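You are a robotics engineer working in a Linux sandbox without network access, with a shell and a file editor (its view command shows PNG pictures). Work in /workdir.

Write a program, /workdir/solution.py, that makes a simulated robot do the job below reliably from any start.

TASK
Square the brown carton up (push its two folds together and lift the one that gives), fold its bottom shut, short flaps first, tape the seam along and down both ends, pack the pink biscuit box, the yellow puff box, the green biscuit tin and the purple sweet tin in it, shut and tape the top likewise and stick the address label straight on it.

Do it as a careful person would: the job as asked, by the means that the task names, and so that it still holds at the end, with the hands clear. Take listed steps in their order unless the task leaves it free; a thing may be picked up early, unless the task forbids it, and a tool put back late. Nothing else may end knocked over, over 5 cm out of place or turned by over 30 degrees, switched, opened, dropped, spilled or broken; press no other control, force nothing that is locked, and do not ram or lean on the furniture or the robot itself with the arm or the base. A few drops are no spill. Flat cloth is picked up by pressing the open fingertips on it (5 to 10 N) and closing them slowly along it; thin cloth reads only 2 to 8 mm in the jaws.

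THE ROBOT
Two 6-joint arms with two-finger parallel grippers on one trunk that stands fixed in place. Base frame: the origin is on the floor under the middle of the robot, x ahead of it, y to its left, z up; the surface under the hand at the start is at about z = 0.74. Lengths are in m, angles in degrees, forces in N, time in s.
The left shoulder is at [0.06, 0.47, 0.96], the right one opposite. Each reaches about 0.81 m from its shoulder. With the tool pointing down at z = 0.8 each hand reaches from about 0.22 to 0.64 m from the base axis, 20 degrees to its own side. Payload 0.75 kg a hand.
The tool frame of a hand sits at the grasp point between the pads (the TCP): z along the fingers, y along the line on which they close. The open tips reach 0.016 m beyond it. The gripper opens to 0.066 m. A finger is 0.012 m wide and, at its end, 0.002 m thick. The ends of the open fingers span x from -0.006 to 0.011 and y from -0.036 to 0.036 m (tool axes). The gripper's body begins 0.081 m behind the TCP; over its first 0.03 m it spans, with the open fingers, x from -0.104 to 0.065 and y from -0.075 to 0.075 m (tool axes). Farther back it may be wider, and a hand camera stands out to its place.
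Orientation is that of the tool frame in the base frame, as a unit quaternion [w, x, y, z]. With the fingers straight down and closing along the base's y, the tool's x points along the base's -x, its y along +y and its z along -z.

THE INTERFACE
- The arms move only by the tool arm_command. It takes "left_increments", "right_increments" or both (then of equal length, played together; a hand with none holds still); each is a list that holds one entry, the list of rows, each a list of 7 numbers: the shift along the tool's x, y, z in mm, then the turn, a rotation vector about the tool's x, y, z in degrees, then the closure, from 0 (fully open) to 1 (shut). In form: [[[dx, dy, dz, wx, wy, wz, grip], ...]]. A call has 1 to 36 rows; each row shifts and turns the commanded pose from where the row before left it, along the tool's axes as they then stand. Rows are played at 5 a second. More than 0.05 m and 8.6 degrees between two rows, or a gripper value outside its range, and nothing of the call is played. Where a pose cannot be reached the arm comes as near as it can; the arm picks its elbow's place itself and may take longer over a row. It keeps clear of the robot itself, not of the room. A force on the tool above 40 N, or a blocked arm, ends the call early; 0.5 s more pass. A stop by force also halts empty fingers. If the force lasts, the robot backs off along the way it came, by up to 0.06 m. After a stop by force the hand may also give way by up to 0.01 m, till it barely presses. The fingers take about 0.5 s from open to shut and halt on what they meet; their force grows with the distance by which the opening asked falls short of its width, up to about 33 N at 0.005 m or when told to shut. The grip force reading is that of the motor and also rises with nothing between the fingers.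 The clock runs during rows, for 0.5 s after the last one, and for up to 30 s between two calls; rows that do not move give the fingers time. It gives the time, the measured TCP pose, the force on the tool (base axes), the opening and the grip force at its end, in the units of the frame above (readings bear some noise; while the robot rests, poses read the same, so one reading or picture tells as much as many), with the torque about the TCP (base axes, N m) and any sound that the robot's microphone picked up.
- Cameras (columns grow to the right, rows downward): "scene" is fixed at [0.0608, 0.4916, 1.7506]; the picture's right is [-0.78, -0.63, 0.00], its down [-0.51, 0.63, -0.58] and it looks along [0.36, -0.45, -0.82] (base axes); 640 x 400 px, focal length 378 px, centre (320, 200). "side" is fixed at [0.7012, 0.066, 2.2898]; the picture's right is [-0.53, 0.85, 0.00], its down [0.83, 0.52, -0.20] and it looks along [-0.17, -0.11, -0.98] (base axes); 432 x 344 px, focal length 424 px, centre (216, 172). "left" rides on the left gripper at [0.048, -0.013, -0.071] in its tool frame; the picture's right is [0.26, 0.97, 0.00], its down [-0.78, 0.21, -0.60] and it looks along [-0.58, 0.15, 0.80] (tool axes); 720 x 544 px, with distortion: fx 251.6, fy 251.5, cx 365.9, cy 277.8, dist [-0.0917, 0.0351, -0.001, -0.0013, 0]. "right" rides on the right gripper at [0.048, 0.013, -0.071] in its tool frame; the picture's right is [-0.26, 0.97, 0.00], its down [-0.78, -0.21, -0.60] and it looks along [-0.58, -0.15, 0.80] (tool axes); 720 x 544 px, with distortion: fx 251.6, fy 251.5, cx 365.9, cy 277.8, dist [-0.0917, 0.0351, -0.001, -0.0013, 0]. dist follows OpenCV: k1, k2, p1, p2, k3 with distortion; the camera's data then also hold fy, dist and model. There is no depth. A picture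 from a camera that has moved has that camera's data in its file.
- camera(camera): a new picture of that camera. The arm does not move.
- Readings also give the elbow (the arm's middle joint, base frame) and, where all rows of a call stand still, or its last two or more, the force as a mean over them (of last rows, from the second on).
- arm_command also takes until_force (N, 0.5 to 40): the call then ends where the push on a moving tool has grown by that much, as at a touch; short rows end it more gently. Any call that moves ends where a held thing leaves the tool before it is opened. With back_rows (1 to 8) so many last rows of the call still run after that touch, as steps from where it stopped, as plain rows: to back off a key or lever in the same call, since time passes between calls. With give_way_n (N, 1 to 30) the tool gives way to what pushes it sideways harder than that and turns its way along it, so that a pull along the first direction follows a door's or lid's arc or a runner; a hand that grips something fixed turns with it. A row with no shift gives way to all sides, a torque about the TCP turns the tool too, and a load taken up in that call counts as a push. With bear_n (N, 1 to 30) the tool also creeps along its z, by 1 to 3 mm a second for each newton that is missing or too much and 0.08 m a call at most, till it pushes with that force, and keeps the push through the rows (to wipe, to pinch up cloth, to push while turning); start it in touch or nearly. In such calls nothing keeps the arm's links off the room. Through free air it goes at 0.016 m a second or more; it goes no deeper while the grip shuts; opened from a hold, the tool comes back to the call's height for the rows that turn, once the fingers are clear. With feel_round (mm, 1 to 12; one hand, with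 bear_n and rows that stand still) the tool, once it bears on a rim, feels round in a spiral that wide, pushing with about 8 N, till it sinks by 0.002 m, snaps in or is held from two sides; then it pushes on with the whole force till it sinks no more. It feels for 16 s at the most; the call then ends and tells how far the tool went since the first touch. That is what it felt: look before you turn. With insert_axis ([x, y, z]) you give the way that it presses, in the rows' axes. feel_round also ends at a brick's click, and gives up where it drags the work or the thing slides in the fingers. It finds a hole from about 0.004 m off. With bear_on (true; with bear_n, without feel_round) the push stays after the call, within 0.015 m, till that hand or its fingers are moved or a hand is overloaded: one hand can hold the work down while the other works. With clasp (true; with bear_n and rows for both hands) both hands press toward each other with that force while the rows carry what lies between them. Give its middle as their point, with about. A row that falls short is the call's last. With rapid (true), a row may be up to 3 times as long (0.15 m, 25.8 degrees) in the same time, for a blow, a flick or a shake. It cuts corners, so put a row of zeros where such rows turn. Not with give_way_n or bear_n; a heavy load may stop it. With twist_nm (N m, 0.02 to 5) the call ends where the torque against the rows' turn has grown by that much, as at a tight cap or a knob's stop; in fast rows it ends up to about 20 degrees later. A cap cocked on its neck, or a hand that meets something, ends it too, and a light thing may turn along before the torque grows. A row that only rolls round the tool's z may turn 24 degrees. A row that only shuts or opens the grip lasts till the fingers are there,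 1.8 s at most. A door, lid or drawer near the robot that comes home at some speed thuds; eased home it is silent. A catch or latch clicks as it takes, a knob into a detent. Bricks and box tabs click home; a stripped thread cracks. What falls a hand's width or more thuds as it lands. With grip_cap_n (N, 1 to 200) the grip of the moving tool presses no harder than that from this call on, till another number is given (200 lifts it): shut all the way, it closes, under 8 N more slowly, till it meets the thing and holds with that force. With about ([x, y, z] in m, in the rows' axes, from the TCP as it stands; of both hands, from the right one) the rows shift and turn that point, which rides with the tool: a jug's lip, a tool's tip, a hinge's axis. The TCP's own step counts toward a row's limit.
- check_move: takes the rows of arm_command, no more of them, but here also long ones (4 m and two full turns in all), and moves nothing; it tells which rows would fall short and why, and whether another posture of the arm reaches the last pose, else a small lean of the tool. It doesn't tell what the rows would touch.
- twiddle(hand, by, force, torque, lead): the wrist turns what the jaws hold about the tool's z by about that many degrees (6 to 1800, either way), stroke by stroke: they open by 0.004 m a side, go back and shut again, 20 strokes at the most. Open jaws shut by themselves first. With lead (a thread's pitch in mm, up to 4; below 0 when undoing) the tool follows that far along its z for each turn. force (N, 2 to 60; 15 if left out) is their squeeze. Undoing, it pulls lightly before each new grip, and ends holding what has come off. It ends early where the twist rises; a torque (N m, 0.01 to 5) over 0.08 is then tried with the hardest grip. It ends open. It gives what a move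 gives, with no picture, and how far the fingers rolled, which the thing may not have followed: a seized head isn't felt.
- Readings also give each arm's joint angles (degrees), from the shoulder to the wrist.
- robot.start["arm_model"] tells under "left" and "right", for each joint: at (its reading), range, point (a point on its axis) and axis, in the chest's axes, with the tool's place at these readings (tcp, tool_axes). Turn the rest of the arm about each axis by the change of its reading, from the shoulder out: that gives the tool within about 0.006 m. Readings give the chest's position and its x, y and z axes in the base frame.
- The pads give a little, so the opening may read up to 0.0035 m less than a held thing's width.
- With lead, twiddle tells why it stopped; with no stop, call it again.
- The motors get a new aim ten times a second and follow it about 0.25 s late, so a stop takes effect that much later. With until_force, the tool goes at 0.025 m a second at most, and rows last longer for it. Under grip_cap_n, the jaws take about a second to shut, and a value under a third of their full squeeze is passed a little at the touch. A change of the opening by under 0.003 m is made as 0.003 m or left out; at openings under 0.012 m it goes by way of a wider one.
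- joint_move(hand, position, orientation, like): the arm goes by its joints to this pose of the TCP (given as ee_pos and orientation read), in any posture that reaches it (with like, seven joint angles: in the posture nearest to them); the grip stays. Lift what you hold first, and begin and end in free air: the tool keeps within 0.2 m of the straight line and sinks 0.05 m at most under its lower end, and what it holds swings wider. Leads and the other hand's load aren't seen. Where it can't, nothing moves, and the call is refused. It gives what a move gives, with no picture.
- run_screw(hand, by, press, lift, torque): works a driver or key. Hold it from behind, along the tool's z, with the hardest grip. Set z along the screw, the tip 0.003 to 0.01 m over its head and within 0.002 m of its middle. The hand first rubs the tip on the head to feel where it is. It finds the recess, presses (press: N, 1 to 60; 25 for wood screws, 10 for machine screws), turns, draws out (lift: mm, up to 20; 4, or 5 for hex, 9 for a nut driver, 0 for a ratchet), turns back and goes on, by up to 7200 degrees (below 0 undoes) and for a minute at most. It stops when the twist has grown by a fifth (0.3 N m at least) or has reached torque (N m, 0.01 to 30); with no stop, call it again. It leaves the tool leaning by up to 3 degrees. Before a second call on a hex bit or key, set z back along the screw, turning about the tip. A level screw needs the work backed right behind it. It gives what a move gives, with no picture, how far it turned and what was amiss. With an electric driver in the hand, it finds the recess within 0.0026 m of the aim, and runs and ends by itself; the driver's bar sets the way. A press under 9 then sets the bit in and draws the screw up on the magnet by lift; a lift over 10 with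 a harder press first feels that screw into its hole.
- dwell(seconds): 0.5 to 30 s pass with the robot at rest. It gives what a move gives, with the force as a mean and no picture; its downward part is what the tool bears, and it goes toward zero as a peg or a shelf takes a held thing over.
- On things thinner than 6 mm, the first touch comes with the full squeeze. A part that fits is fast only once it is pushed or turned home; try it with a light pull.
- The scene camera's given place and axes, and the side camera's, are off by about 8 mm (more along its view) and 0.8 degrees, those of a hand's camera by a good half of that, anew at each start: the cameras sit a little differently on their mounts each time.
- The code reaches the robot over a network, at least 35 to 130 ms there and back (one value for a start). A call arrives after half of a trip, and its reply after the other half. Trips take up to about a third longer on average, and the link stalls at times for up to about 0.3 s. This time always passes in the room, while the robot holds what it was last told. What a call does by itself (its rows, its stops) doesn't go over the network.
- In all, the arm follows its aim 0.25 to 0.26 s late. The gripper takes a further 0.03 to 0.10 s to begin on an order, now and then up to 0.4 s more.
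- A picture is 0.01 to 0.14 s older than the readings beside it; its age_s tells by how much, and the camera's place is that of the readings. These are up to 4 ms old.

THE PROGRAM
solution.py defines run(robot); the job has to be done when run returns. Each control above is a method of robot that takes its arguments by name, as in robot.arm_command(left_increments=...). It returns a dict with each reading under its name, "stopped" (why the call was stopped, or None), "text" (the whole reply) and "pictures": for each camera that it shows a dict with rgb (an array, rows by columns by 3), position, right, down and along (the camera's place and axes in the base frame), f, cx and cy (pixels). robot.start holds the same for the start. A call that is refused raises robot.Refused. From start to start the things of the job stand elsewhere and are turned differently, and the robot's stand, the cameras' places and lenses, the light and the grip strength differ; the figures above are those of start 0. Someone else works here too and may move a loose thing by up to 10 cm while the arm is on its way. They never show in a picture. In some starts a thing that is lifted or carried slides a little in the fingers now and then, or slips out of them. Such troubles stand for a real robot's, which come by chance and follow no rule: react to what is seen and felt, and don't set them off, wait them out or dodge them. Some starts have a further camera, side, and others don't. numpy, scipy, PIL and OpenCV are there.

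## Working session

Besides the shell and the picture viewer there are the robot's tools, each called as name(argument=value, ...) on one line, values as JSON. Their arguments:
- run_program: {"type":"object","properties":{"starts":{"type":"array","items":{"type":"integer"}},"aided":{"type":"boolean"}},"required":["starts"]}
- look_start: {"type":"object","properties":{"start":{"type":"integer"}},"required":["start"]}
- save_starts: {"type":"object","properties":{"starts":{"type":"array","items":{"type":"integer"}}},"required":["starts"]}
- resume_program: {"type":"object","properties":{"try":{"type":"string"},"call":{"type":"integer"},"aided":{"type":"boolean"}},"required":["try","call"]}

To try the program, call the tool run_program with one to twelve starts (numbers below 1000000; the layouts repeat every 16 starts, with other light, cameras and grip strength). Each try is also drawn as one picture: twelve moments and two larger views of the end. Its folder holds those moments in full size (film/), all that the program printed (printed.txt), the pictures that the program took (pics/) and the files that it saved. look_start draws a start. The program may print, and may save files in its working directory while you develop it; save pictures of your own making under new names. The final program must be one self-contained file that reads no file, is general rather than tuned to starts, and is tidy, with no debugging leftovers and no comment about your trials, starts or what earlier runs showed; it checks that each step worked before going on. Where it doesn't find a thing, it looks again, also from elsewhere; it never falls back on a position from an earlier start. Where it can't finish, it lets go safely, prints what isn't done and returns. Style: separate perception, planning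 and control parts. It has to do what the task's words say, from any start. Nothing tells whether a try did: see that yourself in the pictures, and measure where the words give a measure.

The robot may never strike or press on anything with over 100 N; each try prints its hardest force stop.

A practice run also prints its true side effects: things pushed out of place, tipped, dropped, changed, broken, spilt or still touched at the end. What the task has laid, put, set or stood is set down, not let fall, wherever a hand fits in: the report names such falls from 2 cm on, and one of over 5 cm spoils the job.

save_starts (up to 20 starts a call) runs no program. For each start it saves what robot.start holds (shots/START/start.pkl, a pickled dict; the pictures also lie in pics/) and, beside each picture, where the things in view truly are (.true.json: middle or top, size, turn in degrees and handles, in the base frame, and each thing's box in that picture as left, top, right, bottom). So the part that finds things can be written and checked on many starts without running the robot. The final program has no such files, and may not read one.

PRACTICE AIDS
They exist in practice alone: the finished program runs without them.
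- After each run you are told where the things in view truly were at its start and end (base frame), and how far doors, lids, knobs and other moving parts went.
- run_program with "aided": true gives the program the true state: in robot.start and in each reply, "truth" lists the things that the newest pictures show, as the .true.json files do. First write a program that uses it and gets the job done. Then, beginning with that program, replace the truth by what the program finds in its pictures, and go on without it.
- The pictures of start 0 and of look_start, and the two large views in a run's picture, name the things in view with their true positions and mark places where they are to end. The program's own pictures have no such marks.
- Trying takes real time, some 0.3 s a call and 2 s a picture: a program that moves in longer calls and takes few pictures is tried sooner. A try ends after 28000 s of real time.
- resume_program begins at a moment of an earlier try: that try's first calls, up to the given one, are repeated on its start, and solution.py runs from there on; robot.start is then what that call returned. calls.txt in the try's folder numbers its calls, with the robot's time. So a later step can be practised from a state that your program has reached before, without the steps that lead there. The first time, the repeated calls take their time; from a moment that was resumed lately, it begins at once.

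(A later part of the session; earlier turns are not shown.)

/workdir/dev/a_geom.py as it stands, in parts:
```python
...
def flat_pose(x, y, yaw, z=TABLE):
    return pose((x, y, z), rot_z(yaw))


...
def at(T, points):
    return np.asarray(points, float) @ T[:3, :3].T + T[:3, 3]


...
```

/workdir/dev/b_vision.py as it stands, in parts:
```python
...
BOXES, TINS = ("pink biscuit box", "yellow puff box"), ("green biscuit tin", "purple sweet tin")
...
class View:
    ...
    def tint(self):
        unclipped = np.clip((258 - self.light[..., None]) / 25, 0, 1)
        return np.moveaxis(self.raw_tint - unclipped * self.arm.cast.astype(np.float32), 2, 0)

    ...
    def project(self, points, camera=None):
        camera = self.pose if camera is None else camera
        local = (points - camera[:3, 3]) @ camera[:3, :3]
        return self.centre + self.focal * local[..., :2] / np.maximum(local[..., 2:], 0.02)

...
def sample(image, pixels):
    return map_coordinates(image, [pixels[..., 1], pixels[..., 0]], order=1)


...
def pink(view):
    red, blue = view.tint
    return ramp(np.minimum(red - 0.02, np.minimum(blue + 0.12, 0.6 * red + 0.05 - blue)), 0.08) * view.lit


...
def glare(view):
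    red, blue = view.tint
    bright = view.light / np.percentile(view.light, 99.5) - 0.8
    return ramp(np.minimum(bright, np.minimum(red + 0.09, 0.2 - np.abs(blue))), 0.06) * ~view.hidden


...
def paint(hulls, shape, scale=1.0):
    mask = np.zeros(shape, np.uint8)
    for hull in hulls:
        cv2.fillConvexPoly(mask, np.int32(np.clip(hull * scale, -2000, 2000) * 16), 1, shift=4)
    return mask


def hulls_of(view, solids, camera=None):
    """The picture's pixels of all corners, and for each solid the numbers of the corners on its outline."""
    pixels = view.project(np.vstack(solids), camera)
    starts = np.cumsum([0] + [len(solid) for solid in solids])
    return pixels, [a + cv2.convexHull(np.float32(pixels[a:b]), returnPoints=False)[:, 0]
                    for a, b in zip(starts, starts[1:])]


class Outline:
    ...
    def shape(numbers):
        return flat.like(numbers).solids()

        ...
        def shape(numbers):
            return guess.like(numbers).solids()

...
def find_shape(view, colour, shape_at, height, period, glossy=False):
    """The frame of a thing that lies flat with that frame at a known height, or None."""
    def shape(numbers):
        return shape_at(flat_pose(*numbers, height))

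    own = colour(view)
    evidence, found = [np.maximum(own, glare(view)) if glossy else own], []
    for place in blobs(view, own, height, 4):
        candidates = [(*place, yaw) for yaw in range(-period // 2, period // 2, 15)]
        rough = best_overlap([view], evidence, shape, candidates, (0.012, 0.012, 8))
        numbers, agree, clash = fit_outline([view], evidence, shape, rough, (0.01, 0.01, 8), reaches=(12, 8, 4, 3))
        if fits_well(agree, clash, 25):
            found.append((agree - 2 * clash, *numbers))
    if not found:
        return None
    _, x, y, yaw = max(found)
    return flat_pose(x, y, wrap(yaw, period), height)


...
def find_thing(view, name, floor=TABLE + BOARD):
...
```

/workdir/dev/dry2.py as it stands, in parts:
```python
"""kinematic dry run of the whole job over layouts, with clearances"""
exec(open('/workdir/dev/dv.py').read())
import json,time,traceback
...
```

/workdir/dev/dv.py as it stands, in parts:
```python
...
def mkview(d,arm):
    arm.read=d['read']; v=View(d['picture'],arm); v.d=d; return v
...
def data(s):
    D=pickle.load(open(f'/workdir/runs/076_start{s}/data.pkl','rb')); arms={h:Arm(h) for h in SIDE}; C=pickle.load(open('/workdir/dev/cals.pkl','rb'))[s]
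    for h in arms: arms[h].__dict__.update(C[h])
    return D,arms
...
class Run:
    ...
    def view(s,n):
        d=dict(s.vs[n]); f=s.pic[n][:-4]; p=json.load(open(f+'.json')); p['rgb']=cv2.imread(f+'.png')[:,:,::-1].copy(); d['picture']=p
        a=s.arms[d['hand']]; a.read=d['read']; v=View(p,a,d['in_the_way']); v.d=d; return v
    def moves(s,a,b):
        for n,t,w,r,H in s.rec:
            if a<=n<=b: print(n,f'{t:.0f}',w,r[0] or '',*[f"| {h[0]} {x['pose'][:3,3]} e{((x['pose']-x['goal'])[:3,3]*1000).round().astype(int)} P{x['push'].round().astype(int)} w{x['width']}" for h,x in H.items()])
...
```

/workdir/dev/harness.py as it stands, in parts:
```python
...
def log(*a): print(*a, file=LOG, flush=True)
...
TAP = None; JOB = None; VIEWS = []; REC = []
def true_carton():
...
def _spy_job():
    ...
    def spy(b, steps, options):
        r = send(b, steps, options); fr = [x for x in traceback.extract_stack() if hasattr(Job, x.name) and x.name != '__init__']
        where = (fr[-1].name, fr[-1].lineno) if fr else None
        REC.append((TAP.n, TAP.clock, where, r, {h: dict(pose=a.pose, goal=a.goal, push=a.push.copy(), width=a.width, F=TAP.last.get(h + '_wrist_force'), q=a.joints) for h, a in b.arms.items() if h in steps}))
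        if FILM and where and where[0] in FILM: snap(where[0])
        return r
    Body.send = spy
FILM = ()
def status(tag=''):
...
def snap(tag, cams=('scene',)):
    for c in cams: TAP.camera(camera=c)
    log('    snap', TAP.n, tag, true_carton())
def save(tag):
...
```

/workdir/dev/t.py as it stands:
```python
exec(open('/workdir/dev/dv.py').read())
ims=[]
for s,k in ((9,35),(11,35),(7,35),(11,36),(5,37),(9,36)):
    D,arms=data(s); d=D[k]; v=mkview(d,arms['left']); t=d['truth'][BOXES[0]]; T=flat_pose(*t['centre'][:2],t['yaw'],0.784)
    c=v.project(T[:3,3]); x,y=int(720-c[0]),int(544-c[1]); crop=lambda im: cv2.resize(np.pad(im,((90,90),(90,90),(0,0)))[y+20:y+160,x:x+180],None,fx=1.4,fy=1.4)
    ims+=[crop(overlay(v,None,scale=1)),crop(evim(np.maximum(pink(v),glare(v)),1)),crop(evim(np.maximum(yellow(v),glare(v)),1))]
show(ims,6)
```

View /workdir/v/a.png

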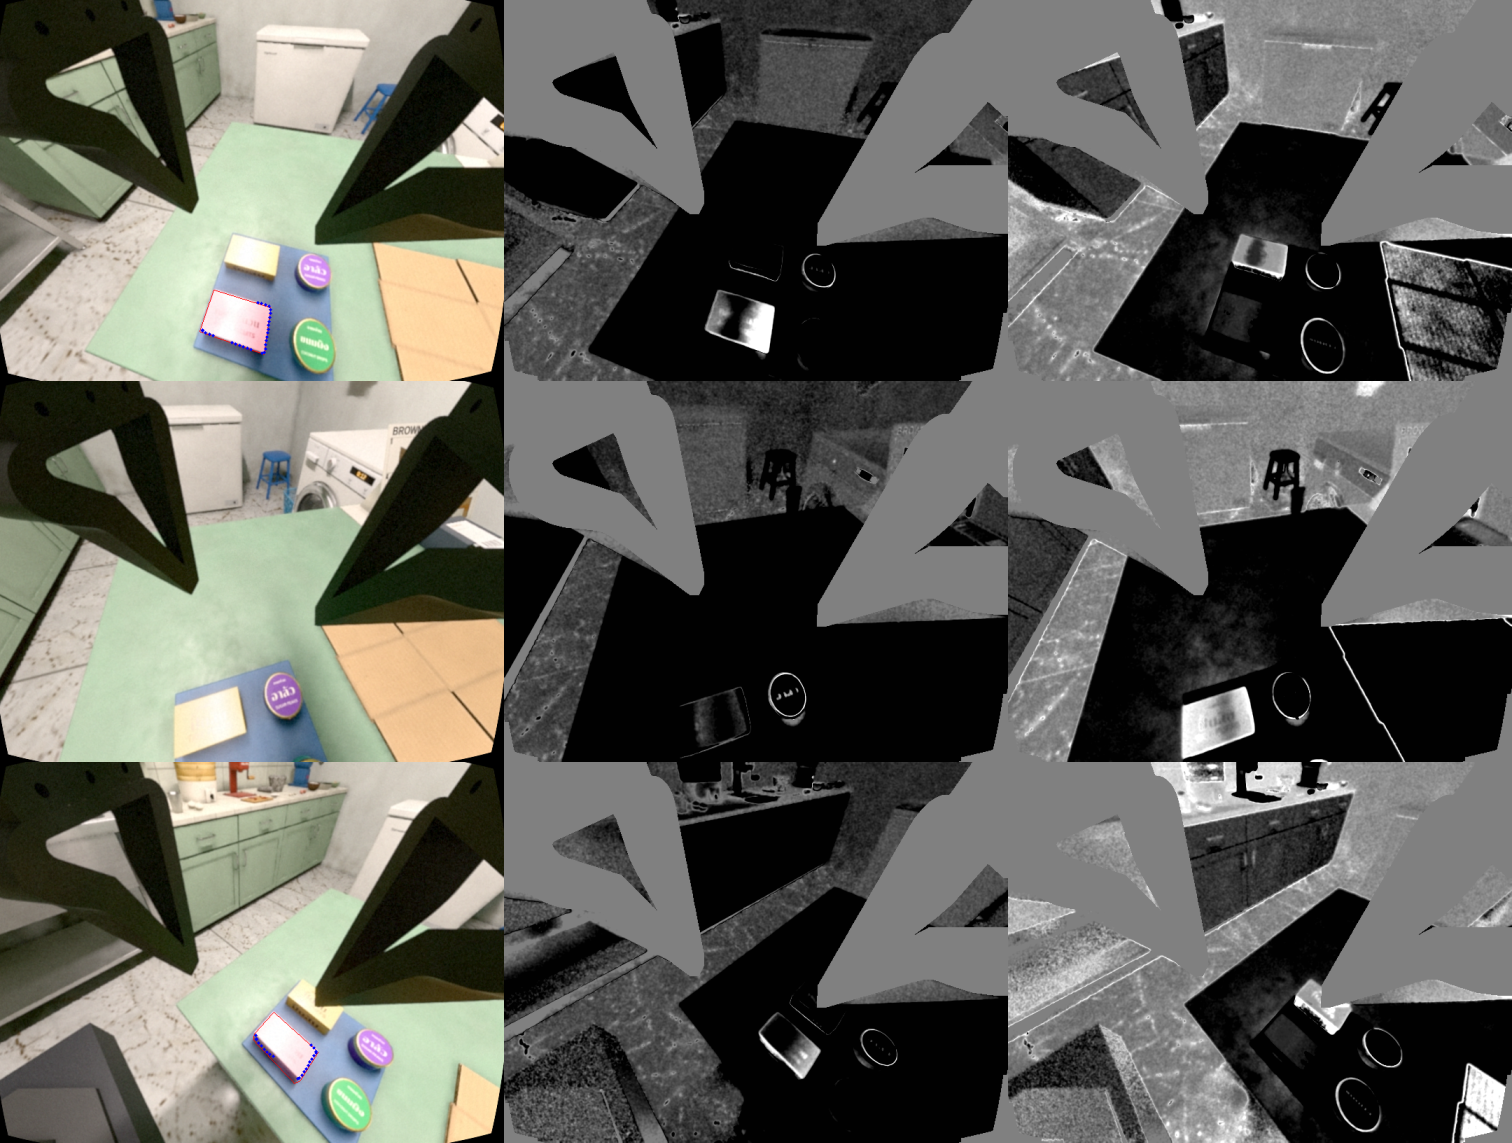

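```bash
cd /workdir/dev; sed -i 's/x,y=int(720-c\[0\]),int(544-c\[1\])/x,y=int(np.clip(720-c[0],0,719)),int(np.clip(544-c[1],0,543))/; s/fx=1.4,fy=1.4/fx=1.1,fy=1.1/' t.py; rm ../v/a.png; python3 t.py
```

```text
(no output)
```

View /workdir/v/a.png

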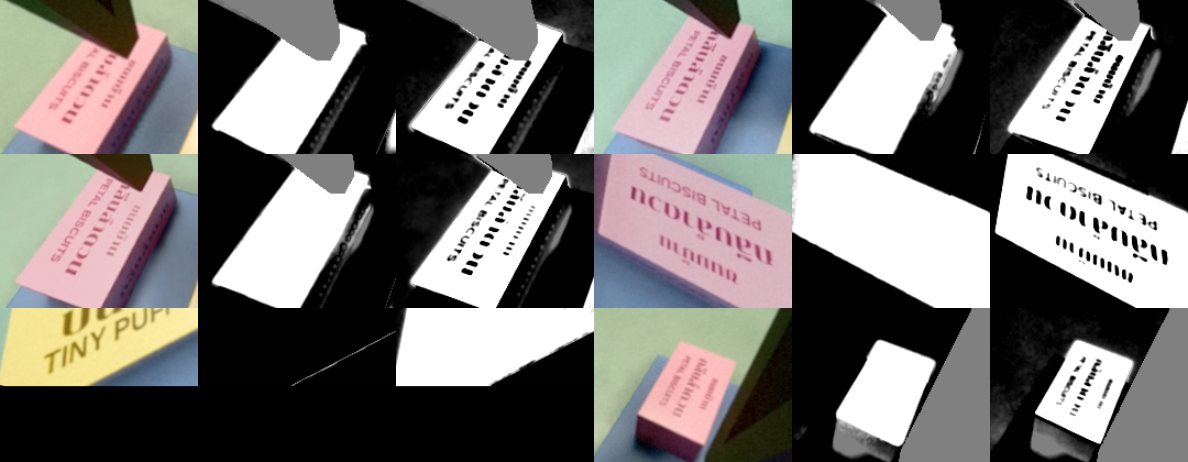

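```bash
cd /workdir/dev; python3 - <<'EOF'
s=open('b_vision.py').read()
s=s.replace("np.minimum(red + 0.09, 0.2 - np.abs(blue))), 0.06)","np.minimum(0.12 - np.abs(red - 0.03), 0.2 - np.abs(blue))), 0.06)")
s=s.replace("np.minimum(blue + 0.12, 0.6 * red + 0.05 - blue)","np.minimum(blue + 0.08 + 0.35 * red, 0.6 * red + 0.05 - blue)")
s=s.replace("""        if fits_well(agree, clash, 25):
""","""        pixels, hulls = hulls_of(view, shape(numbers))
        if fits_well(agree, clash, 25) and np.mean(own[paint([pixels[h] for h in hulls], own.shape) > 0] > 0.3) > 0.2:
""")
open('b_vision.py','w').write(s)
EOF
cat > t.py <<'EOF'
exec(open('/workdir/dev/dv.py').read())
R=Run(); fw=fits_well; L=[]
def fits_well(a,c,l=40): L.append((a,c)); return fw(a,c,l)
def rep(tag,v,truth):
    for nm in BOXES:
        L.clear(); T=find_thing(v,nm); print(tag,nm[0],L[:1],None if T is None else ((T[:2,3]-truth[nm]['centre'][:2])*1000).round(),end='; ')
    print()
for n in (106,109,112,115,118): v=R.view(n); rep(n,v,v.d['truth'])
for s in (0,4,5,7,9,11):
    D,arms=data(s)
    for k in (34,35,36): rep((s,k),mkview(D[k],arms['left']),D[k]['truth'])
EOF
python3 t.py; ./mk 'TRIES=1; STOP=4; RESUME="/workdir/runs/077_start2/state_102.pkl"'
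```

```text
106 p [(54, 0)] [ 3. -2.]; 106 y [(26, 0)] [ 8. -3.]; 
109 p [] None; 109 y [(48, 0)] [ 2. -3.]; 
112 p [(40, 2)] [ 4. -0.]; 112 y [(18, 5)] None; 
115 p [(0, 0)] None; 115 y [(41, 13)] [ 5. -1.]; 
118 p [] None; 118 y [(11, 0)] None; 
(0, 34) p [(69, 0)] [-2. -2.]; (0, 34) y [(54, 0)] [-2. -2.]; 
(0, 35) p [(58, 19)] [-1. -2.]; (0, 35) y [(64, 0)] [-2. -1.]; 
(0, 36) p [(47, 0)] [-3. -2.]; (0, 36) y [(110, 0)] [-1. -1.]; 
(4, 34) p [(73, 0)] [-2. -1.]; (4, 34) y [(54, 0)] [-1.  0.]; 
(4, 35) p [(52, 13)] [-2. -2.]; (4, 35) y [(72, 0)] [-2. -0.]; 
(4, 36) p [(11, 1)] None; (4, 36) y [(34, 10)] [-5. -2.]; 
(5, 34) p [(77, 0)] [ 3. -5.]; (5, 34) y [(56, 6)] [ 5. -4.]; 
(5, 35) p [(60, 9)] [ 4. -5.]; (5, 35) y [(73, 0)] [ 4. -4.]; 
(5, 36) p [(46, 13)] [ 6. -3.]; (5, 36) y [(26, 2)] [6. 1.]; 
(7, 34) p [(54, 0)] [ 5. -1.]; (7, 34) y [(89, 0)] [ 6. -1.]; 
(7, 35) p [(41, 21)] None; (7, 35) y [(53, 0)] [ 6. -1.]; 
(7, 36) p [(14, 9)] None; (7, 36) y [(51, 6)] [ 6. -1.]; 
(9, 34) p [(70, 0)] [1. 2.]; (9, 34) y [(77, 0)] [2. 3.]; 
(9, 35) p [(36, 22)] None; (9, 35) y [(61, 0)] [2. 2.]; 
(9, 36) p [(37, 2)] [0. 2.]; (9, 36) y [(11, 5)] None; 
(11, 34) p [(69, 0)] [ 1. -4.]; (11, 34) y [(91, 0)] [ 1. -4.]; 
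(11, 35) p [(41, 15)] None; (11, 35) y [(66, 0)] [ 1. -4.]; 
(11, 36) p [(56, 30)] None; (11, 36) y [(28, 40)] None; 
```

resume_program(try="077_start2", call=102, aided=true)

```text
start 2: the program ran to its end; ended at 168 s after 19 calls; force stops 0; side effects: none; picture: runs/078_start2/film.png
truly, at the start (base frame, m): brown carton middle [0.45, 0.045, 0.742], turned -90.0 degrees; pink biscuit box middle [0.372, 0.39, 0.766], turned -90.0 degrees; brown carton inside top [0.407, 0.045, 0.818], turned -90.0 degrees; yellow puff box middle [0.468, 0.39, 0.766], turned -90.0 degrees; green biscuit tin middle [0.372, 0.282, 0.766], turned -90.0 degrees; purple sweet tin middle [0.468, 0.282, 0.766], turned -90.0 degrees; address label middle [0.654, -0.345, 0.815], turned -90.0 degrees; order board middle [0.42, 0.345, 0.744], turned -90.0 degrees; brown carton back bottom flap middle [0.363, -0.105, 0.751], turned to 0.0 degrees (shut 90.0, open 0.0); brown carton front bottom flap middle [0.363, 0.045, 0.742], turned to 0.0 degrees (shut 90.0, open 0.0); brown carton left bottom flap middle [0.367, 0.08, 0.748], turned to 0.0 degrees (shut 90.0, open 0.0); brown carton right bottom flap middle [0.367, -0.14, 0.744], turned to -0.0 degrees (shut 90.0, open 0.0); brown carton back wall middle [0.45, -0.105, 0.751], turned to 178.0 degrees (shut 90.0, open 0.0); brown carton left wall middle [0.45, 0.08, 0.748], turned to 2.0 degrees (shut 90.0, open 0.0); brown carton right wall middle [0.45, -0.14, 0.744], turned to 2.0 degrees (shut 90.0, open 0.0); brown carton back top flap middle [0.536, -0.105, 0.751], turned to 0.0 degrees (shut 90.0, open 0.0)
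truly, at the end (base frame, m): pink biscuit box middle [0.372, 0.39, 0.766], turned -90.0 degrees; brown carton inside top [0.407, 0.045, 0.818], turned -90.0 degrees; yellow puff box middle [0.468, 0.39, 0.766], turned -90.0 degrees; green biscuit tin middle [0.372, 0.282, 0.766], turned -90.0 degrees; purple sweet tin middle [0.468, 0.282, 0.766], turned -90.0 degrees; address label middle [0.654, -0.345, 0.815], turned -90.0 degrees; brown carton right wall middle [0.45, -0.14, 0.744], turned to 2.0 degrees (shut 90.0, open 0.0); brown carton left wall middle [0.45, 0.08, 0.748], turned to 2.0 degrees (shut 90.0, open 0.0); brown carton right top flap middle [0.532, -0.14, 0.744], turned to -0.0 degrees (shut 90.0, open 0.0); brown carton back wall middle [0.45, -0.105, 0.751], turned to 178.0 degrees (shut 90.0, open 0.0); brown carton right bottom flap middle [0.367, -0.14, 0.744], turned to -0.0 degrees (shut 90.0, open 0.0); brown carton left bottom flap middle [0.367, 0.08, 0.748], turned to 0.0 degrees (shut 90.0, open 0.0); brown carton left top flap middle [0.532, 0.08, 0.748], turned to 0.0 degrees (shut 90.0, open 0.0); blue tape gun middle [0.46, -0.37, 0.769], turned 10.0 degrees; brown carton back top flap middle [0.536, -0.105, 0.751], turned to 0.0 degrees (shut 90.0, open 0.0); brown carton back bottom flap middle [0.363, -0.105, 0.751], turned to 0.0 degrees (shut 90.0, open 0.0)
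truly, parts that move: brown carton back bottom flap turns from 90 (shut) to 0 (open) degrees: 0 at the start, 0 to 0 on the way, 0 at the end; brown carton front bottom flap turns from 90 (shut) to 0 (open) degrees: 0 at the start, 0 to 0 on the way, 0 at the end; brown carton left bottom flap turns from 90 (shut) to 0 (open) degrees: 0 at the start, 0 to 0 on the way, 0 at the end; brown carton right bottom flap turns from 90 (shut) to 0 (open) degrees: -0 at the start, -0 to -0 on the way, -0 at the end; brown carton back wall turns from 90 (shut) to 0 (open) degrees: 178 at the start, 178 to 178 on the way, 178 at the end; brown carton left wall turns from 90 (shut) to 0 (open) degrees: 2 at the start, 2 to 2 on the way, 2 at the end; brown carton right wall turns from 90 (shut) to 0 (open) degrees: 2 at the start, 2 to 2 on the way, 2 at the end; brown carton back top flap turns from 90 (shut) to 0 (open) degrees: 0 at the start, 0 to 0 on the way, 0 at the end
EXC
```

```bash
/workdir/dev/last
```

```text
078_start2/
== 1 find the other things
  > survey  call 102 t=150
    thing 106 pink biscuit box (array([0.375, 0.388, 0.784]), 90) true [0.372, 0.39, 0.766] yaw -90.0 tilt 0
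    thing 106 yellow puff box (array([0.472, 0.387, 0.784]), -90) true [0.468, 0.39, 0.766] yaw -90.0 tilt 0
    thing 106 green biscuit tin (array([0.375, 0.281, 0.785]), 0) true [0.372, 0.282, 0.766] yaw -90.0 tilt 0
    thing 106 purple sweet tin (array([0.471, 0.28 , 0.785]), 0) true [0.468, 0.282, 0.766] yaw -90.0 tilt 0
    thing 110 tape gun (array([ 0.457, -0.373,  0.769]), 10) true [0.46, -0.37, 0.769] yaw 10.0 tilt 0
    thing 110 address label (array([ 0.649, -0.348,  0.815]), 0) true [0.654, -0.345, 0.815] yaw -90.0 tilt 0
== 2 square the carton up
  > square_up  call 110 t=155
    carton [113, 114] ('lying', [0.447, -0.033], [-1, 86, 0, 0, 0, 0]) (316, 2, 100) 0.5s | mid [ 0.45  -0.03   0.746] yaw 0.0 tilt 0 bbf=0 btf=0 bw=178 fbf=0 ftf~0 lbf=0 ltf=0 lw=2 rbf=-0 rtf=-0 rw=2 
  > raise_walls  call 114 t=159
Traceback (most recent call last):
  File "solution.py", line 1859, in run
    final_run(TAP)
    ~~~~~~~~~^^^^^
  File "solution.py", line 1733, in run
    step()
    ~~~~^^
  File "solution.py", line 1855, in f
    return step()
  File "solution.py", line 1800, in g
    try: return f(s, *a, **k)
                ~^^^^^^^^^^^^
  File "solution.py", line 1324, in square_up
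    self.raise_walls()
    ~~~~~~~~~~~~~~~~^^
  File "solution.py", line 1800, in g
    try: return f(s, *a, **k)
                ~^^^^^^^^^^^^
  File "solution.py", line 1363, in raise_walls
    self.push_both(base, (0, -3, -1), (0, 3, -flat))
                                             ^^^^^
TypeError: The numpy boolean negative, the `-` operator, is not supported, use the `~` operator or the logical_not function instead.

end 121 167.7 mid [ 0.45  -0.03   0.746] yaw 0.0 tilt 0 bbf=0 btf=0 bw=178 fbf~0 ftf~0 lbf=0 ltf=0 lw=2 rbf=-0 rtf=-0 rw=2 
```

```bash
cd /workdir/dev; sed -i 's/(0, 3, -flat))/(0, 3, -1 if flat else 0))/' d_job.py; sed -i 's/0.6 \* red + 0.05 - blue/0.9 * red + 0.05 - blue/' b_vision.py; sed -i 's/R=Run()/R=Run("077")/' t.py; python3 t.py | grep -E "35|36"; cat > t2.py <<'EOF'
exec(open('/workdir/dev/dv.py').read())
D,arms=data(9); d=D[35]; v=mkview(d,arms['left']); T=flat_pose(0.436,0.439,-7,0.784)
for y in (0.026,-0.026):
  px=v.project(at(T,[(0,y,-z) for z in np.arange(0,0.05,0.005)])); print(np.c_[sample(v.tint[0],px),sample(v.tint[1],px),sample(v.light,px)].T.round(2))
EOF
python3 t2.py;  ./mk 'TRIES=1; STOP=4; RESUME="/workdir/runs/078_start2/state_110.pkl"'
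```

```text
(0, 35) p [(62, 0)] [-1. -2.]; (0, 35) y [(64, 0)] [-2. -1.]; 
(0, 36) p [(49, 0)] [-2. -2.]; (0, 36) y [(110, 0)] [-1. -1.]; 
(4, 35) p [(63, 2)] [-3. -2.]; (4, 35) y [(72, 0)] [-2. -0.]; 
(4, 36) p [(17, 1)] None; (4, 36) y [(34, 10)] [-5. -2.]; 
(5, 35) p [(64, 4)] [ 4. -5.]; (5, 35) y [(73, 0)] [ 4. -4.]; 
(5, 36) p [(60, 6)] [ 6. -3.]; (5, 36) y [(26, 2)] [6. 1.]; 
(7, 35) p [(48, 8)] [ 6. -0.]; (7, 35) y [(53, 0)] [ 6. -1.]; 
(7, 36) p [(30, 0)] [ 7. -1.]; (7, 36) y [(51, 6)] [ 6. -1.]; 
(9, 35) p [(41, 9)] [2. 1.]; (9, 35) y [(61, 0)] [2. 2.]; 
(9, 36) p [(38, 0)] [0. 2.]; (9, 36) y [(11, 5)] None; 
(11, 35) p [(44, 9)] [ 3. -4.]; (11, 35) y [(66, 0)] [ 1. -4.]; 
(11, 36) p [(63, 2)] [ 7. -4.]; (11, 36) y [(28, 40)] None; 
[[ -0.1    0.24   0.28   0.29   0.43   0.48   0.29   0.27   0.32   0.52]
 [ -0.15   0.06   0.09   0.09   0.12   0.13   0.09   0.08   0.1    0.15]
 [165.44 208.76 210.43 208.83 177.64 166.17 207.46 210.86 203.04 153.83]]
[[  0.35   0.52   0.57   0.55   0.54   0.54   0.66   0.53   0.02  -0.19]
 [  0.09   0.24   0.45   0.56   0.71   0.69   0.65   0.57   0.35   0.24]
 [182.08  85.67  55.58  49.86  40.09  39.17  38.63  34.94  41.4   60.77]]
```

resume_program(try="078_start2", call=110, aided=true)

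```text
start 2: the program ran to its end; ended at 199 s after 30 calls; force stops 0; side effects: none; picture: runs/079_start2/film.png
truly, at the start (base frame, m): brown carton middle [0.45, 0.045, 0.742], turned -90.0 degrees; pink biscuit box middle [0.372, 0.39, 0.766], turned -90.0 degrees; brown carton inside top [0.407, 0.045, 0.818], turned -90.0 degrees; yellow puff box middle [0.468, 0.39, 0.766], turned -90.0 degrees; green biscuit tin middle [0.372, 0.282, 0.766], turned -90.0 degrees; purple sweet tin middle [0.468, 0.282, 0.766], turned -90.0 degrees; address label middle [0.654, -0.345, 0.815], turned -90.0 degrees; order board middle [0.42, 0.345, 0.744], turned -90.0 degrees; brown carton back bottom flap middle [0.363, -0.105, 0.751], turned to 0.0 degrees (shut 90.0, open 0.0); brown carton front bottom flap middle [0.363, 0.045, 0.742], turned to 0.0 degrees (shut 90.0, open 0.0); brown carton left bottom flap middle [0.367, 0.08, 0.748], turned to 0.0 degrees (shut 90.0, open 0.0); brown carton right bottom flap middle [0.367, -0.14, 0.744], turned to -0.0 degrees (shut 90.0, open 0.0); brown carton back wall middle [0.45, -0.105, 0.751], turned to 178.0 degrees (shut 90.0, open 0.0); brown carton left wall middle [0.45, 0.08, 0.748], turned to 2.0 degrees (shut 90.0, open 0.0); brown carton right wall middle [0.45, -0.14, 0.744], turned to 2.0 degrees (shut 90.0, open 0.0); brown carton back top flap middle [0.536, -0.105, 0.751], turned to 0.0 degrees (shut 90.0, open 0.0)
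truly, at the end (base frame, m): pink biscuit box middle [0.372, 0.39, 0.766], turned -90.0 degrees; brown carton inside top [0.437, 0.014, 0.818], turned -87.0 degrees; yellow puff box middle [0.468, 0.39, 0.766], turned -90.0 degrees; green biscuit tin middle [0.372, 0.282, 0.766], turned -90.0 degrees; purple sweet tin middle [0.468, 0.282, 0.766], turned -90.0 degrees; address label middle [0.654, -0.345, 0.815], turned -90.0 degrees; blue tape gun middle [0.46, -0.37, 0.769], turned 10.0 degrees; order board middle [0.42, 0.345, 0.744], turned -90.0 degrees; brown carton right bottom flap middle [0.405, -0.173, 0.744], turned to -0.0 degrees (shut 90.0, open 0.0); brown carton right wall middle [0.487, -0.169, 0.744], turned to 2.0 degrees (shut 90.0, open 0.0); brown carton back bottom flap middle [0.399, -0.138, 0.751], turned to 0.4 degrees (shut 90.0, open 0.0); brown carton back wall middle [0.485, -0.134, 0.751], turned to 178.0 degrees (shut 90.0, open 0.0); brown carton right top flap middle [0.569, -0.166, 0.745], turned to 0.4 degrees (shut 90.0, open 0.0); label feeder middle [0.68, -0.345, 0.777], turned -90.0 degrees; brown carton back top flap middle [0.572, -0.13, 0.751], turned to -0.5 degrees (shut 90.0, open 0.0); brown carton left bottom flap middle [0.395, 0.047, 0.748], turned to -0.0 degrees (shut 90.0, open 0.0)
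truly, parts that move: brown carton back bottom flap turns from 90 (shut) to 0 (open) degrees: 0 at the start, 0 to 0.4 on the way, 0.4 at the end; brown carton front bottom flap turns from 90 (shut) to 0 (open) degrees: 0 at the start, 0 to 0.2 on the way, 0.2 at the end; brown carton left bottom flap turns from 90 (shut) to 0 (open) degrees: 0 at the start, 0 to 0 on the way, -0 at the end; brown carton right bottom flap turns from 90 (shut) to 0 (open) degrees: -0 at the start, -0 to -0 on the way, -0 at the end; brown carton back wall turns from 90 (shut) to 0 (open) degrees: 178 at the start, 178 to 178 on the way, 178 at the end; brown carton left wall turns from 90 (shut) to 0 (open) degrees: 2 at the start, 2 to 2 on the way, 2 at the end; brown carton right wall turns from 90 (shut) to 0 (open) degrees: 2 at the start, 2 to 2 on the way, 2 at the end; brown carton back top flap turns from 90 (shut) to 0 (open) degrees: 0 at the start, -0.5 to 0 on the way, -0.5 at the end
Trouble in trying to square the carton up: stopped in row 6 (right hand): the arm was blocked; the commanded pose is now the measured one
```

```bash
/workdir/dev/last
```

```text
079_start2/
== 2 square the carton up
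  > square_up  call 110 t=155
    carton [113, 114] ('lying', [0.446, -0.033], [-1, 86, 0, 0, 0, 0]) (321, 2, 100) 0.4s | mid [ 0.45  -0.03   0.746] yaw 0.0 tilt 0 bbf=0 btf=0 bw=178 fbf=0 ftf~0 lbf=0 ltf=0 lw=2 rbf=-0 rtf=-0 rw=2 
  > raise_walls  call 114 t=158
      ! 129 182.6 stopped in row 6 (right hand): the arm was blocked; the commanded pose is now the measured one
  TROUBLE 129 stopped in row 6 (right hand): the arm was blocked; the commanded pose is now the measured one [('raise_walls', 1378), ('bend', 1361), ('move', 1141), ('play', 1075)]
    129  l p [0.466 0.11  0.757] err [0. 0. 0.] F [-3.0, 1.9, 2.9] w 0.066
    129  r p [ 0.489 -0.19   0.908] err [0. 0. 0.] F [2.4, -0.2, 2.7] w 0.0416
  > let_go  call 129 t=183
      ! 131 185.3 stopped in row 2 (right hand): the held thing left the tool; the commanded pose is now the measured one
  > park  call 137 t=192
== 2 square the carton up
gave up
end 140 198.7 mid [ 0.468 -0.045  0.746] yaw 0.0 tilt 0 bbf=0 btf=-0 bw=178 fbf~0 ftf~1 lbf=-0 ltf~-0 lw~2 rbf=-0 rtf=0 rw=2 
```

```bash
cd /workdir/dev; cat > t.py <<'EOF'
exec(open('/workdir/dev/dv.py').read())
R=Run(); R.moves(115,131)
EOF
python3 t.py; ls ../runs/079_start2/film; cat e6.py
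```

```text
115 162 ('raise_walls', 1350)  | l [0.448 0.18  0.867] e[ 0  0 -1] P[0 0 0] w0.066 | r [ 0.446 -0.224  0.875] e[-1  0  0] P[0 0 0] w0.0399
116 163 ('raise_walls', 1350)  | l [0.448 0.179 0.767] e[-1 -1  0] P[0 0 0] w0.066 | r [ 0.447 -0.223  0.772] e[ 0  0 -1] P[0 0 0] w0.0399
117 164 ('raise_walls', 1353)  | l [0.448 0.18  0.763] e[ 0  0 -1] P[0 0 0] w0.066 | r [ 0.447 -0.223  0.769] e[ 0  0 -1] P[0 0 0] w0.0399
118 165 ('raise_walls', 1353)  | l [0.448 0.18  0.762] e[0 0 0] P[0 0 0] w0.066 | r [ 0.447 -0.223  0.766] e[-1  0 -2] P[0 0 0] w0.0399
119 165 ('raise_walls', 1353)  | l [0.447 0.18  0.758] e[-1  0 -1] P[0 0 0] w0.066 | r [ 0.447 -0.223  0.764] e[-1  0 -1] P[0 0 0] w0.0399
120 166 ('raise_walls', 1353)  | l [0.447 0.181 0.757] e[-1  0  0] P[0 0 0] w0.0657 | r [ 0.447 -0.224  0.764] e[-1  0  1] P[0 0 0] w0.0399
121 167 ('raise_walls', 1353)  | l [0.448 0.181 0.757] e[-1  0  3] P[0 0 0] w0.0653
122 168 ('raise_walls', 1364)  | l [0.447 0.163 0.757] e[-1 -1  0] P[ 0 -3 -1] w0.066 | r [ 0.449 -0.212  0.764] e[ 2 -5  0] P[ 0  3 -1] w0.0403
123 170 ('raise_walls', 1366)  | l [0.447 0.163 0.757] e[-1 -1  0] P[ 0 -6 -1] w0.066 | r [ 0.442 -0.2    0.792] e[-5  3 -3] P[0 6 0] w0.0406
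124 171 ('raise_walls', 1367)  | l [0.447 0.163 0.757] e[-2 -1  0] P[  0 -12  -1] w0.066 | r [ 0.442 -0.198  0.799] e[-6  2 -6] P[ 0 12 -2] w0.0416
125 174 ('raise_walls', 1370)  | l [0.448 0.164 0.757] e[0 0 0] P[ 0 -9 -1] w0.0657 | r [ 0.45  -0.157  0.872] e[ 2 -4  0] P[ 0  9 -3] w0.0406
126 176 ('raise_walls', 1376)  | l [0.456 0.093 0.758] e[6 9 1] P[ 0 -7 -1] w0.066 | r [ 0.451 -0.23   0.873] e[-1  5  2] P[ 0  7 -3] w0.0406
127 178 ('raise_walls', 1376)  | l [0.452 0.093 0.756] e[ 2  4 -1] P[ 0 -7 -1] w0.066 | r [ 0.453 -0.235  0.874] e[0 0 3] P[ 0  7 -3] w0.0413
128 180 ('raise_walls', 1378)  | l [0.456 0.098 0.756] e[ 6 10 -2] P[ 0 -6 -1] w0.066 | r [ 0.464 -0.211  0.898] e[ 12 -20   0] P[ 0  6 -4] w0.0409
129 183 ('raise_walls', 1378) stopped in row 6 (right hand): the arm was blocked; the commanded pose is now the measured one | l [0.466 0.11  0.757] e[0 0 0] P[ 0 -4 -1] w0.066 | r [ 0.489 -0.19   0.908] e[0 0 0] P[ 0  4 -8] w0.0416
130 184 ('let_go', 1718)  | l [0.466 0.11  0.757] e[0 0 0] P[0 0 0] w0.0657
131 185 ('let_go', 1721) stopped in row 2 (right hand): the held thing left the tool; the commanded pose is now the measured one | l [0.471 0.11  0.794] e[0 0 0] P[0 0 0] w0.066
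00_145s.png
01_154s.png
02_154s.png
03_163s.png
04_163s.png
05_174s.png
06_174s.png
07_184s.png
08_184s.png
09_194s.png
10_194s.png
11_199s.png
def experiment(b):
    restore(b,'../054_start2/state_taped.pkl'); L,R=b.arms['left'],b.arms['right']
    S=carton_true(b,0.86); yaw=heading(S[:3,0]); log(S)
    for h in SIDE: b.arms[h].push_point=np.array((0,0,0.017))
    def clamp(C,f): b.press(**{h:C[:3,:3]@(0,-SIDE[h]*f,0) for h in SIDE})
    def hands(C,off=0): return {h:C@on_end_wall(h,0,40,90,-0.7*heading(C[:3,0]),off) for h in SIDE}
    b.swing(grips={h:closure(0.002) for h in SIDE},**{h:inverse(h,within_reach(h,shifted(hands(S,0.025)[h],(0,0,0.10))),b.arms[h].aim) for h in SIDE})
    b.move(0.1,**{h:within_reach(h,T) for h,T in hands(S,0.02).items()}); b.move(0.04,**{h:within_reach(h,T,0.585) for h,T in hands(S,0.0).items()})
    S2=flat_pose(0.38,-0.02,0,0.86)
    for t in (0,0.25,0.5,0.75,1):
        C=blend(S,S2,t); clamp(C,6); b.move(0.08,**{h:within_reach(h,T,0.585) for h,T in hands(C).items()})
    clamp(S2,0); b.move(0.05,**hands(S2,0.015)); snap(b,'carried'); status(b); S=carton_true(b,0)
    def way(steps,off=0): return {h:[S@on_end_wall(h,z,rise,roll,0,off) for z,rise,roll in steps] for h in SIDE}
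    b.move(0.1,**way([(0.835,9,90)],0.012)); b.move(0.04,**way([(0.835,9,90)])); clamp(S,7); b.hold(2,left=L.grip,right=R.grip); snap(b,'clamp'); status(b)
    b.move(0.08,**way([(0.93,3,90)])); snap(b,'up'); status(b)
    b.move(0.1,**way([(0.93,3,r) for r in (120,150,180)])); snap(b,'half'); status(b)
    b.move(0.1,**way([(0.93,3,r) for r in (210,240,270)])); snap(b,'over'); status(b)
    b.move(0.08,**way([(0.835,9,270)])); b.move(0.03,**way([(0.823,9,270)])); snap(b,'down'); status(b)
    clamp(S,0); b.move(0.05,**way([(0.823,9,270)],0.02)); b.move(0.15,**way([(0.88,25,270),(0.96,45,270)],0.04)); b.resync(*SIDE); snap(b,'turned'); save(b,'turned')
    S=carton_true(b,0.8415); S=flat_pose(S[0,3],S[1,3],wrap(heading(S[:3,0]),180),0.8415)
    b.swing(**{h:inverse(h,S@shifted(inside_long_flap(h,-20),(0,0,0.06)),b.arms[h].aim) for h in SIDE})
    b.move(0.1,**{h:S@inside_long_flap(h,-15) for h in SIDE}); last=-15
    for a,f in ((20,(3,1)),(50,(2,2)),(80,(0,3))):
        b.press(**{h:S[:3,:3]@(-SIDE[h]*f[0],0,-f[1]) for h in SIDE})
        b.move(0.05,**{h:[S@inside_long_flap(h,t) for t in np.linspace(last,a,4)] for h in SIDE}); last=a; status(b,f'a{a}'); snap(b,f'a{a}')
    b.press(left=0,right=0)
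    b.move(0.1,**{h:[S@inside_long_flap(h,50),S@inside_long_flap(h,20),S@shifted(inside_long_flap(h,20),(0,0.05*SIDE[h],0.1))] for h in SIDE}); snap(b,'splayed'); save(b,'splayed',S=S)
```

View /workdir/runs/079_start2/film.png

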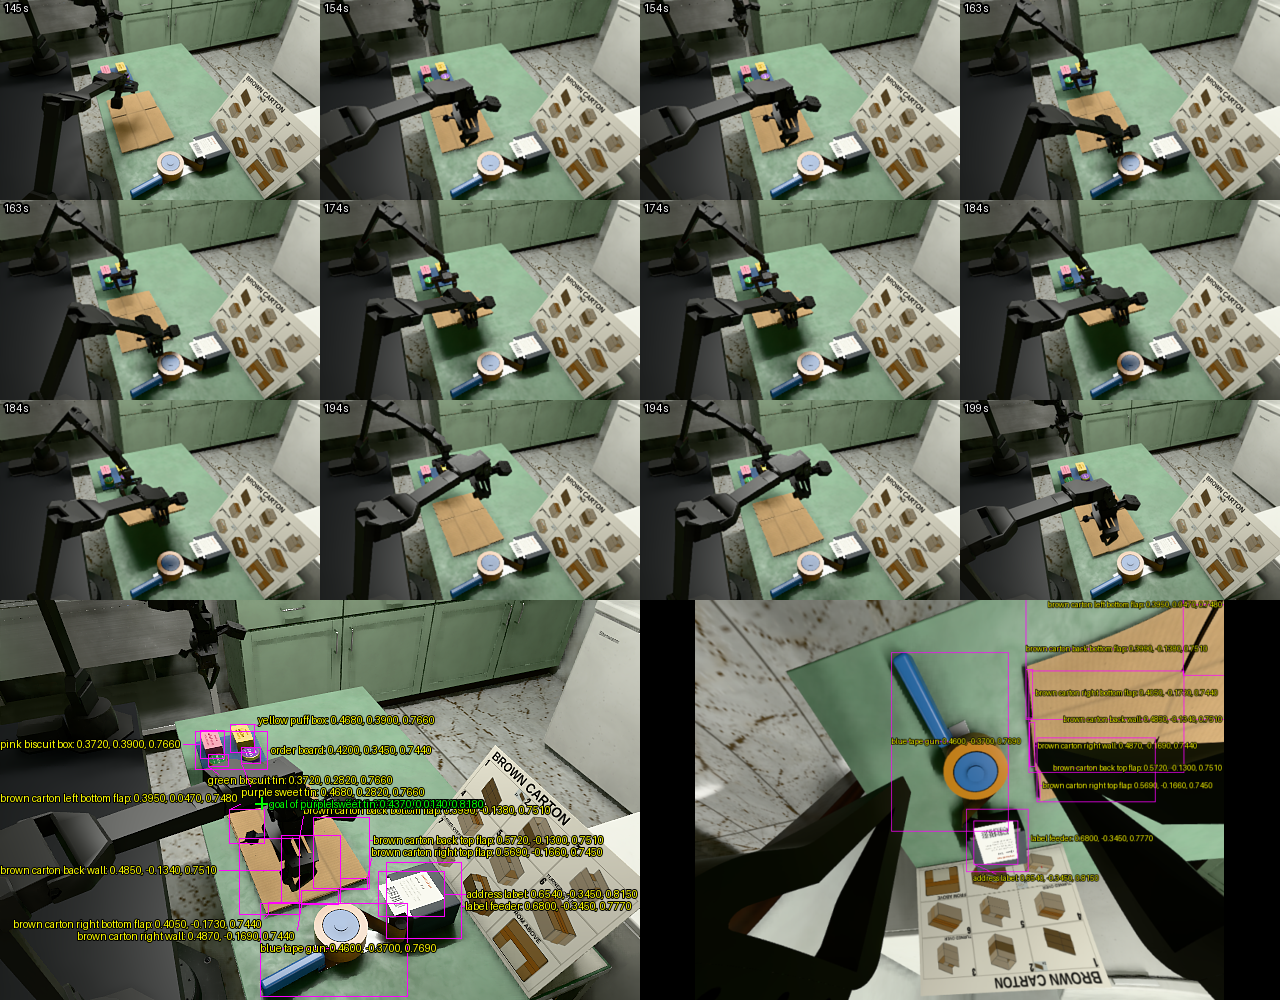

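```bash
cd /workdir/runs/079_start2; python3 /workdir/dev/mont.py film/03*.png film/05*.png film/07*.png -g 0.7 -c 3 -s 1.9 --crop 170,90,420,330; python3 -c "
from PIL import Image; print(Image.open('film/03_163s.png').size)"; cat /workdir/dev/e2.py /workdir/dev/e3.py
```

```text
(640, 400)
def experiment(b):
    restore(b,'../018_start2/state_free.pkl')
    L,R=b.arms['left'],b.arms['right']; L.push=np.zeros(3)
    b.move(0.15,left=[shifted(L.goal,(0,0.02,0.03)),shifted(L.goal,(0,0.15,0.2))],right=shifted(R.goal,(-0.05,0,0.06)))
    y,z=-0.09,0.848
    g=lambda x,t=90,dz=0: cp((x,y,z+dz),tool(0,t,90),(0,0,0.016))
    for r in (90,-90): log(r,inverse('right',cp((0.33,y,z),tool(0,70,r),(0,0,0.016)),R.aim))
    goto(b,'right',g(0.30,60,0.10),grip=closure(0.04))
    b.move(0.1,right=[g(0.31,72),g(0.345,75)]); b.hold(4,right=SHUT); status(b,'pinch',['right'])
    b.move(0.08,right=g(0.44,85)); b.hold(3,right=closure(0.03)); snap(b,'pushed')
    x=ctr(b)[0]-0.1235
    b.move(0.08,right=[g(x+0.02),g(x+0.088)]); status(b,'in',['right']); snap(b,'in',['scene','right'])
    b.hold(4,right=SHUT); status(b,'pinch',['right']); save(b,'deep')
    T0=R.goal
    b.move(0.1,right=shifted(T0,(-0.03,0,0.10))); snap(b,'lift')
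    b.move(0.1,right=cp((0.47,y,0.94),tool(0,0,90),(0,0,0.016))); snap(b,'hang',['scene','right']); 
    log(b.robot.truth['brown carton']); save(b,'hang')
    b.move(0.05,right=cp((0.47,y,0.74+0.247-0.088),tool(0,0,90),(0,0,0.016))); status(b,'down',['right']); b.hold(3,right=closure(0.03))
    b.move(0.1,right=shifted(R.goal,(0,0,0.12))); snap(b,'stands',['scene','right','side']); save(b,'stands')
    for n,t in b.robot.truth.items():
        if 'carton' in n: log(t)
def experiment(b):
    H=restore(b,'../025_start2/state_above.pkl')['H']; L,R=b.arms['left'],b.arms['right']
    y=0.078; z=0.759
    def rep(tag):
        status(b,tag,['right']); snap(b,tag,['left'])
    L.push=np.zeros(3); b.move(0.1,left=shifted(L.goal,(0,0,0.06)))
    goto(b,'left',cp((0.45,0.19,0.86),tool(-90,45),(0,0,0.016)))
    b.move(0.1,right=gun_at(H,(0.46,y,z+0.03),180))
    for pitch,f in ((0,8),(-30,8)):
        R.push=np.zeros(3); b.move(0.05,right=gun_at(H,(0.46,y,z+0.01),180,pitch))
        R.push=np.array([0,0,-f]); b.move(0.02,right=gun_at(H,(0.46,y,z-0.002),180,pitch)); b.hold(4,right=SHUT); status(b,'press',['right'])
        b.move(0.03,right=gun_at(H,(0.42,y,z-0.002),180,pitch)); rep(f'fwd{pitch}')
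        b.move(0.03,right=gun_at(H,(0.37,y,z-0.002),180,pitch)); rep(f'fwdd{pitch}')
        R.push=np.zeros(3); b.move(0.05,right=gun_at(H,(0.37,y,z+0.02),180,pitch))
    rep('up')
```

View /workdir/v/a.png

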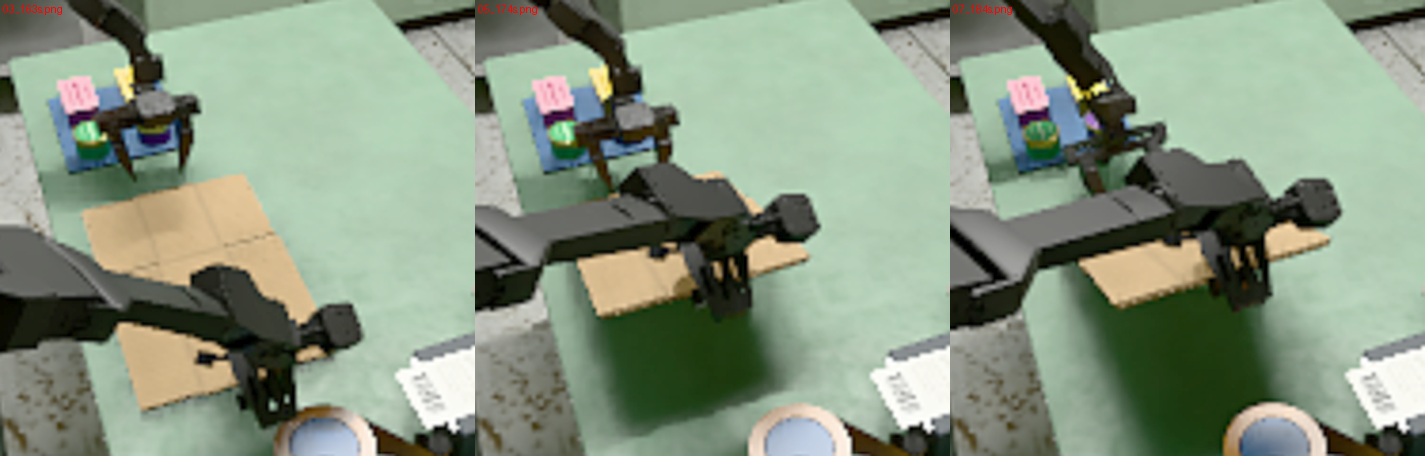

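```bash
cd /workdir/dev; python3 - <<'EOF'
s=open('harness.py').read()
s=s.replace("if FILM and where and where[0] in FILM: snap(where[0])","""if FILM and where and where[0] in FILM and FILM_FROM <= TAP.n: snap(where[0], FILM_CAMS)
        if TAP.n >= LAST_CALL: raise SystemExit""").replace("FILM = ()","FILM = (); FILM_CAMS = ('scene',); FILM_FROM = 0; LAST_CALL = 9999")
s=s.replace("""    log('    snap', TAP.n, tag, true_carton())""","""    log('    snap', TAP.n, tag, true_carton(), TAP.truth.get('brown carton right wall', {}).get('centre'))""")
open('harness.py','w').write(s)
EOF
./mk 'TRIES=1; STOP=4; RESUME="/workdir/runs/078_start2/state_110.pkl"; FILM=("raise_walls",); FILM_FROM=122; FILM_CAMS=("right","left"); LAST_CALL=131'
```

```text
(no output)
```

resume_program(try="078_start2", call=110, aided=true)

```text
start 2: the program ran to its end; ended at 176 s after 23 calls; force stops 0; side effects: post carton right is still touched; post carton back is still touched; post carton left is still touched; picture: runs/080_start2/film.png
truly, at the start (base frame, m): brown carton middle [0.45, 0.045, 0.742], turned -90.0 degrees; pink biscuit box middle [0.372, 0.39, 0.766], turned -90.0 degrees; brown carton inside top [0.407, 0.045, 0.818], turned -90.0 degrees; yellow puff box middle [0.468, 0.39, 0.766], turned -90.0 degrees; green biscuit tin middle [0.372, 0.282, 0.766], turned -90.0 degrees; purple sweet tin middle [0.468, 0.282, 0.766], turned -90.0 degrees; address label middle [0.654, -0.345, 0.815], turned -90.0 degrees; order board middle [0.42, 0.345, 0.744], turned -90.0 degrees; brown carton back bottom flap middle [0.363, -0.105, 0.751], turned to 0.0 degrees (shut 90.0, open 0.0); brown carton front bottom flap middle [0.363, 0.045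, 0.742], turned to 0.0 degrees (shut 90.0, open 0.0); brown carton left bottom flap middle [0.367, 0.08, 0.748], turned to 0.0 degrees (shut 90.0, open 0.0); brown carton right bottom flap middle [0.367, -0.14, 0.744], turned to -0.0 degrees (shut 90.0, open 0.0); brown carton back wall middle [0.45, -0.105, 0.751], turned to 178.0 degrees (shut 90.0, open 0.0); brown carton left wall middle [0.45, 0.08, 0.748], turned to 2.0 degrees (shut 90.0, open 0.0); brown carton right wall middle [0.45, -0.14, 0.744], turned to 2.0 degrees (shut 90.0, open 0.0); brown carton back top flap middle [0.536, -0.105, 0.751], turned to 0.0 degrees (shut 90.0, open 0.0)
truly, at the end (base frame, m): brown carton middle [0.459, -0.023, 0.783], turned -91.0 degrees; pink biscuit box middle [0.372, 0.39, 0.766], turned -90.0 degrees; brown carton inside top [0.416, 0.005, 0.854], turned -91.0 degrees; yellow puff box middle [0.468, 0.39, 0.766], turned -90.0 degrees; green biscuit tin middle [0.372, 0.282, 0.766], turned -90.0 degrees; purple sweet tin middle [0.468, 0.282, 0.766], turned -90.0 degrees; address label middle [0.654, -0.345, 0.815], turned -90.0 degrees; brown carton right wall middle [0.456, -0.195, 0.853], turned to 2.0 degrees (shut 90.0, open 0.0); brown carton back wall middle [0.457, -0.159, 0.847], turned to 178.0 degrees (shut 90.0, open 0.0); brown carton left wall middle [0.459, 0.012, 0.777], turned to 2.0 degrees (shut 90.0, open 0.0); brown carton right top flap middle [0.539, -0.195, 0.855], turned to -0.0 degrees (shut 90.0, open 0.0); brown carton right bottom flap middle [0.374, -0.194, 0.852], turned to -0.0 degrees (shut 90.0, open 0.0); brown carton left bottom flap middle [0.377, 0.013, 0.775], turned to 0.0 degrees (shut 90.0, open 0.0); brown carton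 back top flap middle [0.543, -0.16, 0.848], turned to 0.0 degrees (shut 90.0, open 0.0); brown carton left top flap middle [0.542, 0.011, 0.778], turned to 0.0 degrees (shut 90.0, open 0.0); brown carton back bottom flap middle [0.37, -0.159, 0.845], turned to 0.0 degrees (shut 90.0, open 0.0)
truly, parts that move: brown carton back bottom flap turns from 90 (shut) to 0 (open) degrees: 0 at the start, 0 to 0 on the way, 0 at the end; brown carton front bottom flap turns from 90 (shut) to 0 (open) degrees: 0 at the start, 0 to 0 on the way, 0 at the end; brown carton left bottom flap turns from 90 (shut) to 0 (open) degrees: 0 at the start, 0 to 0 on the way, 0 at the end; brown carton right bottom flap turns from 90 (shut) to 0 (open) degrees: -0 at the start, -0 to -0 on the way, -0 at the end; brown carton back wall turns from 90 (shut) to 0 (open) degrees: 178 at the start, 178 to 178 on the way, 178 at the end; brown carton left wall turns from 90 (shut) to 0 (open) degrees: 2 at the start, 2 to 2 on the way, 2 at the end; brown carton right wall turns from 90 (shut) to 0 (open) degrees: 2 at the start, 2 to 2 on the way, 2 at the end; brown carton back top flap turns from 90 (shut) to 0 (open) degrees: 0 at the start, 0 to 0 on the way, 0 at the end
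```

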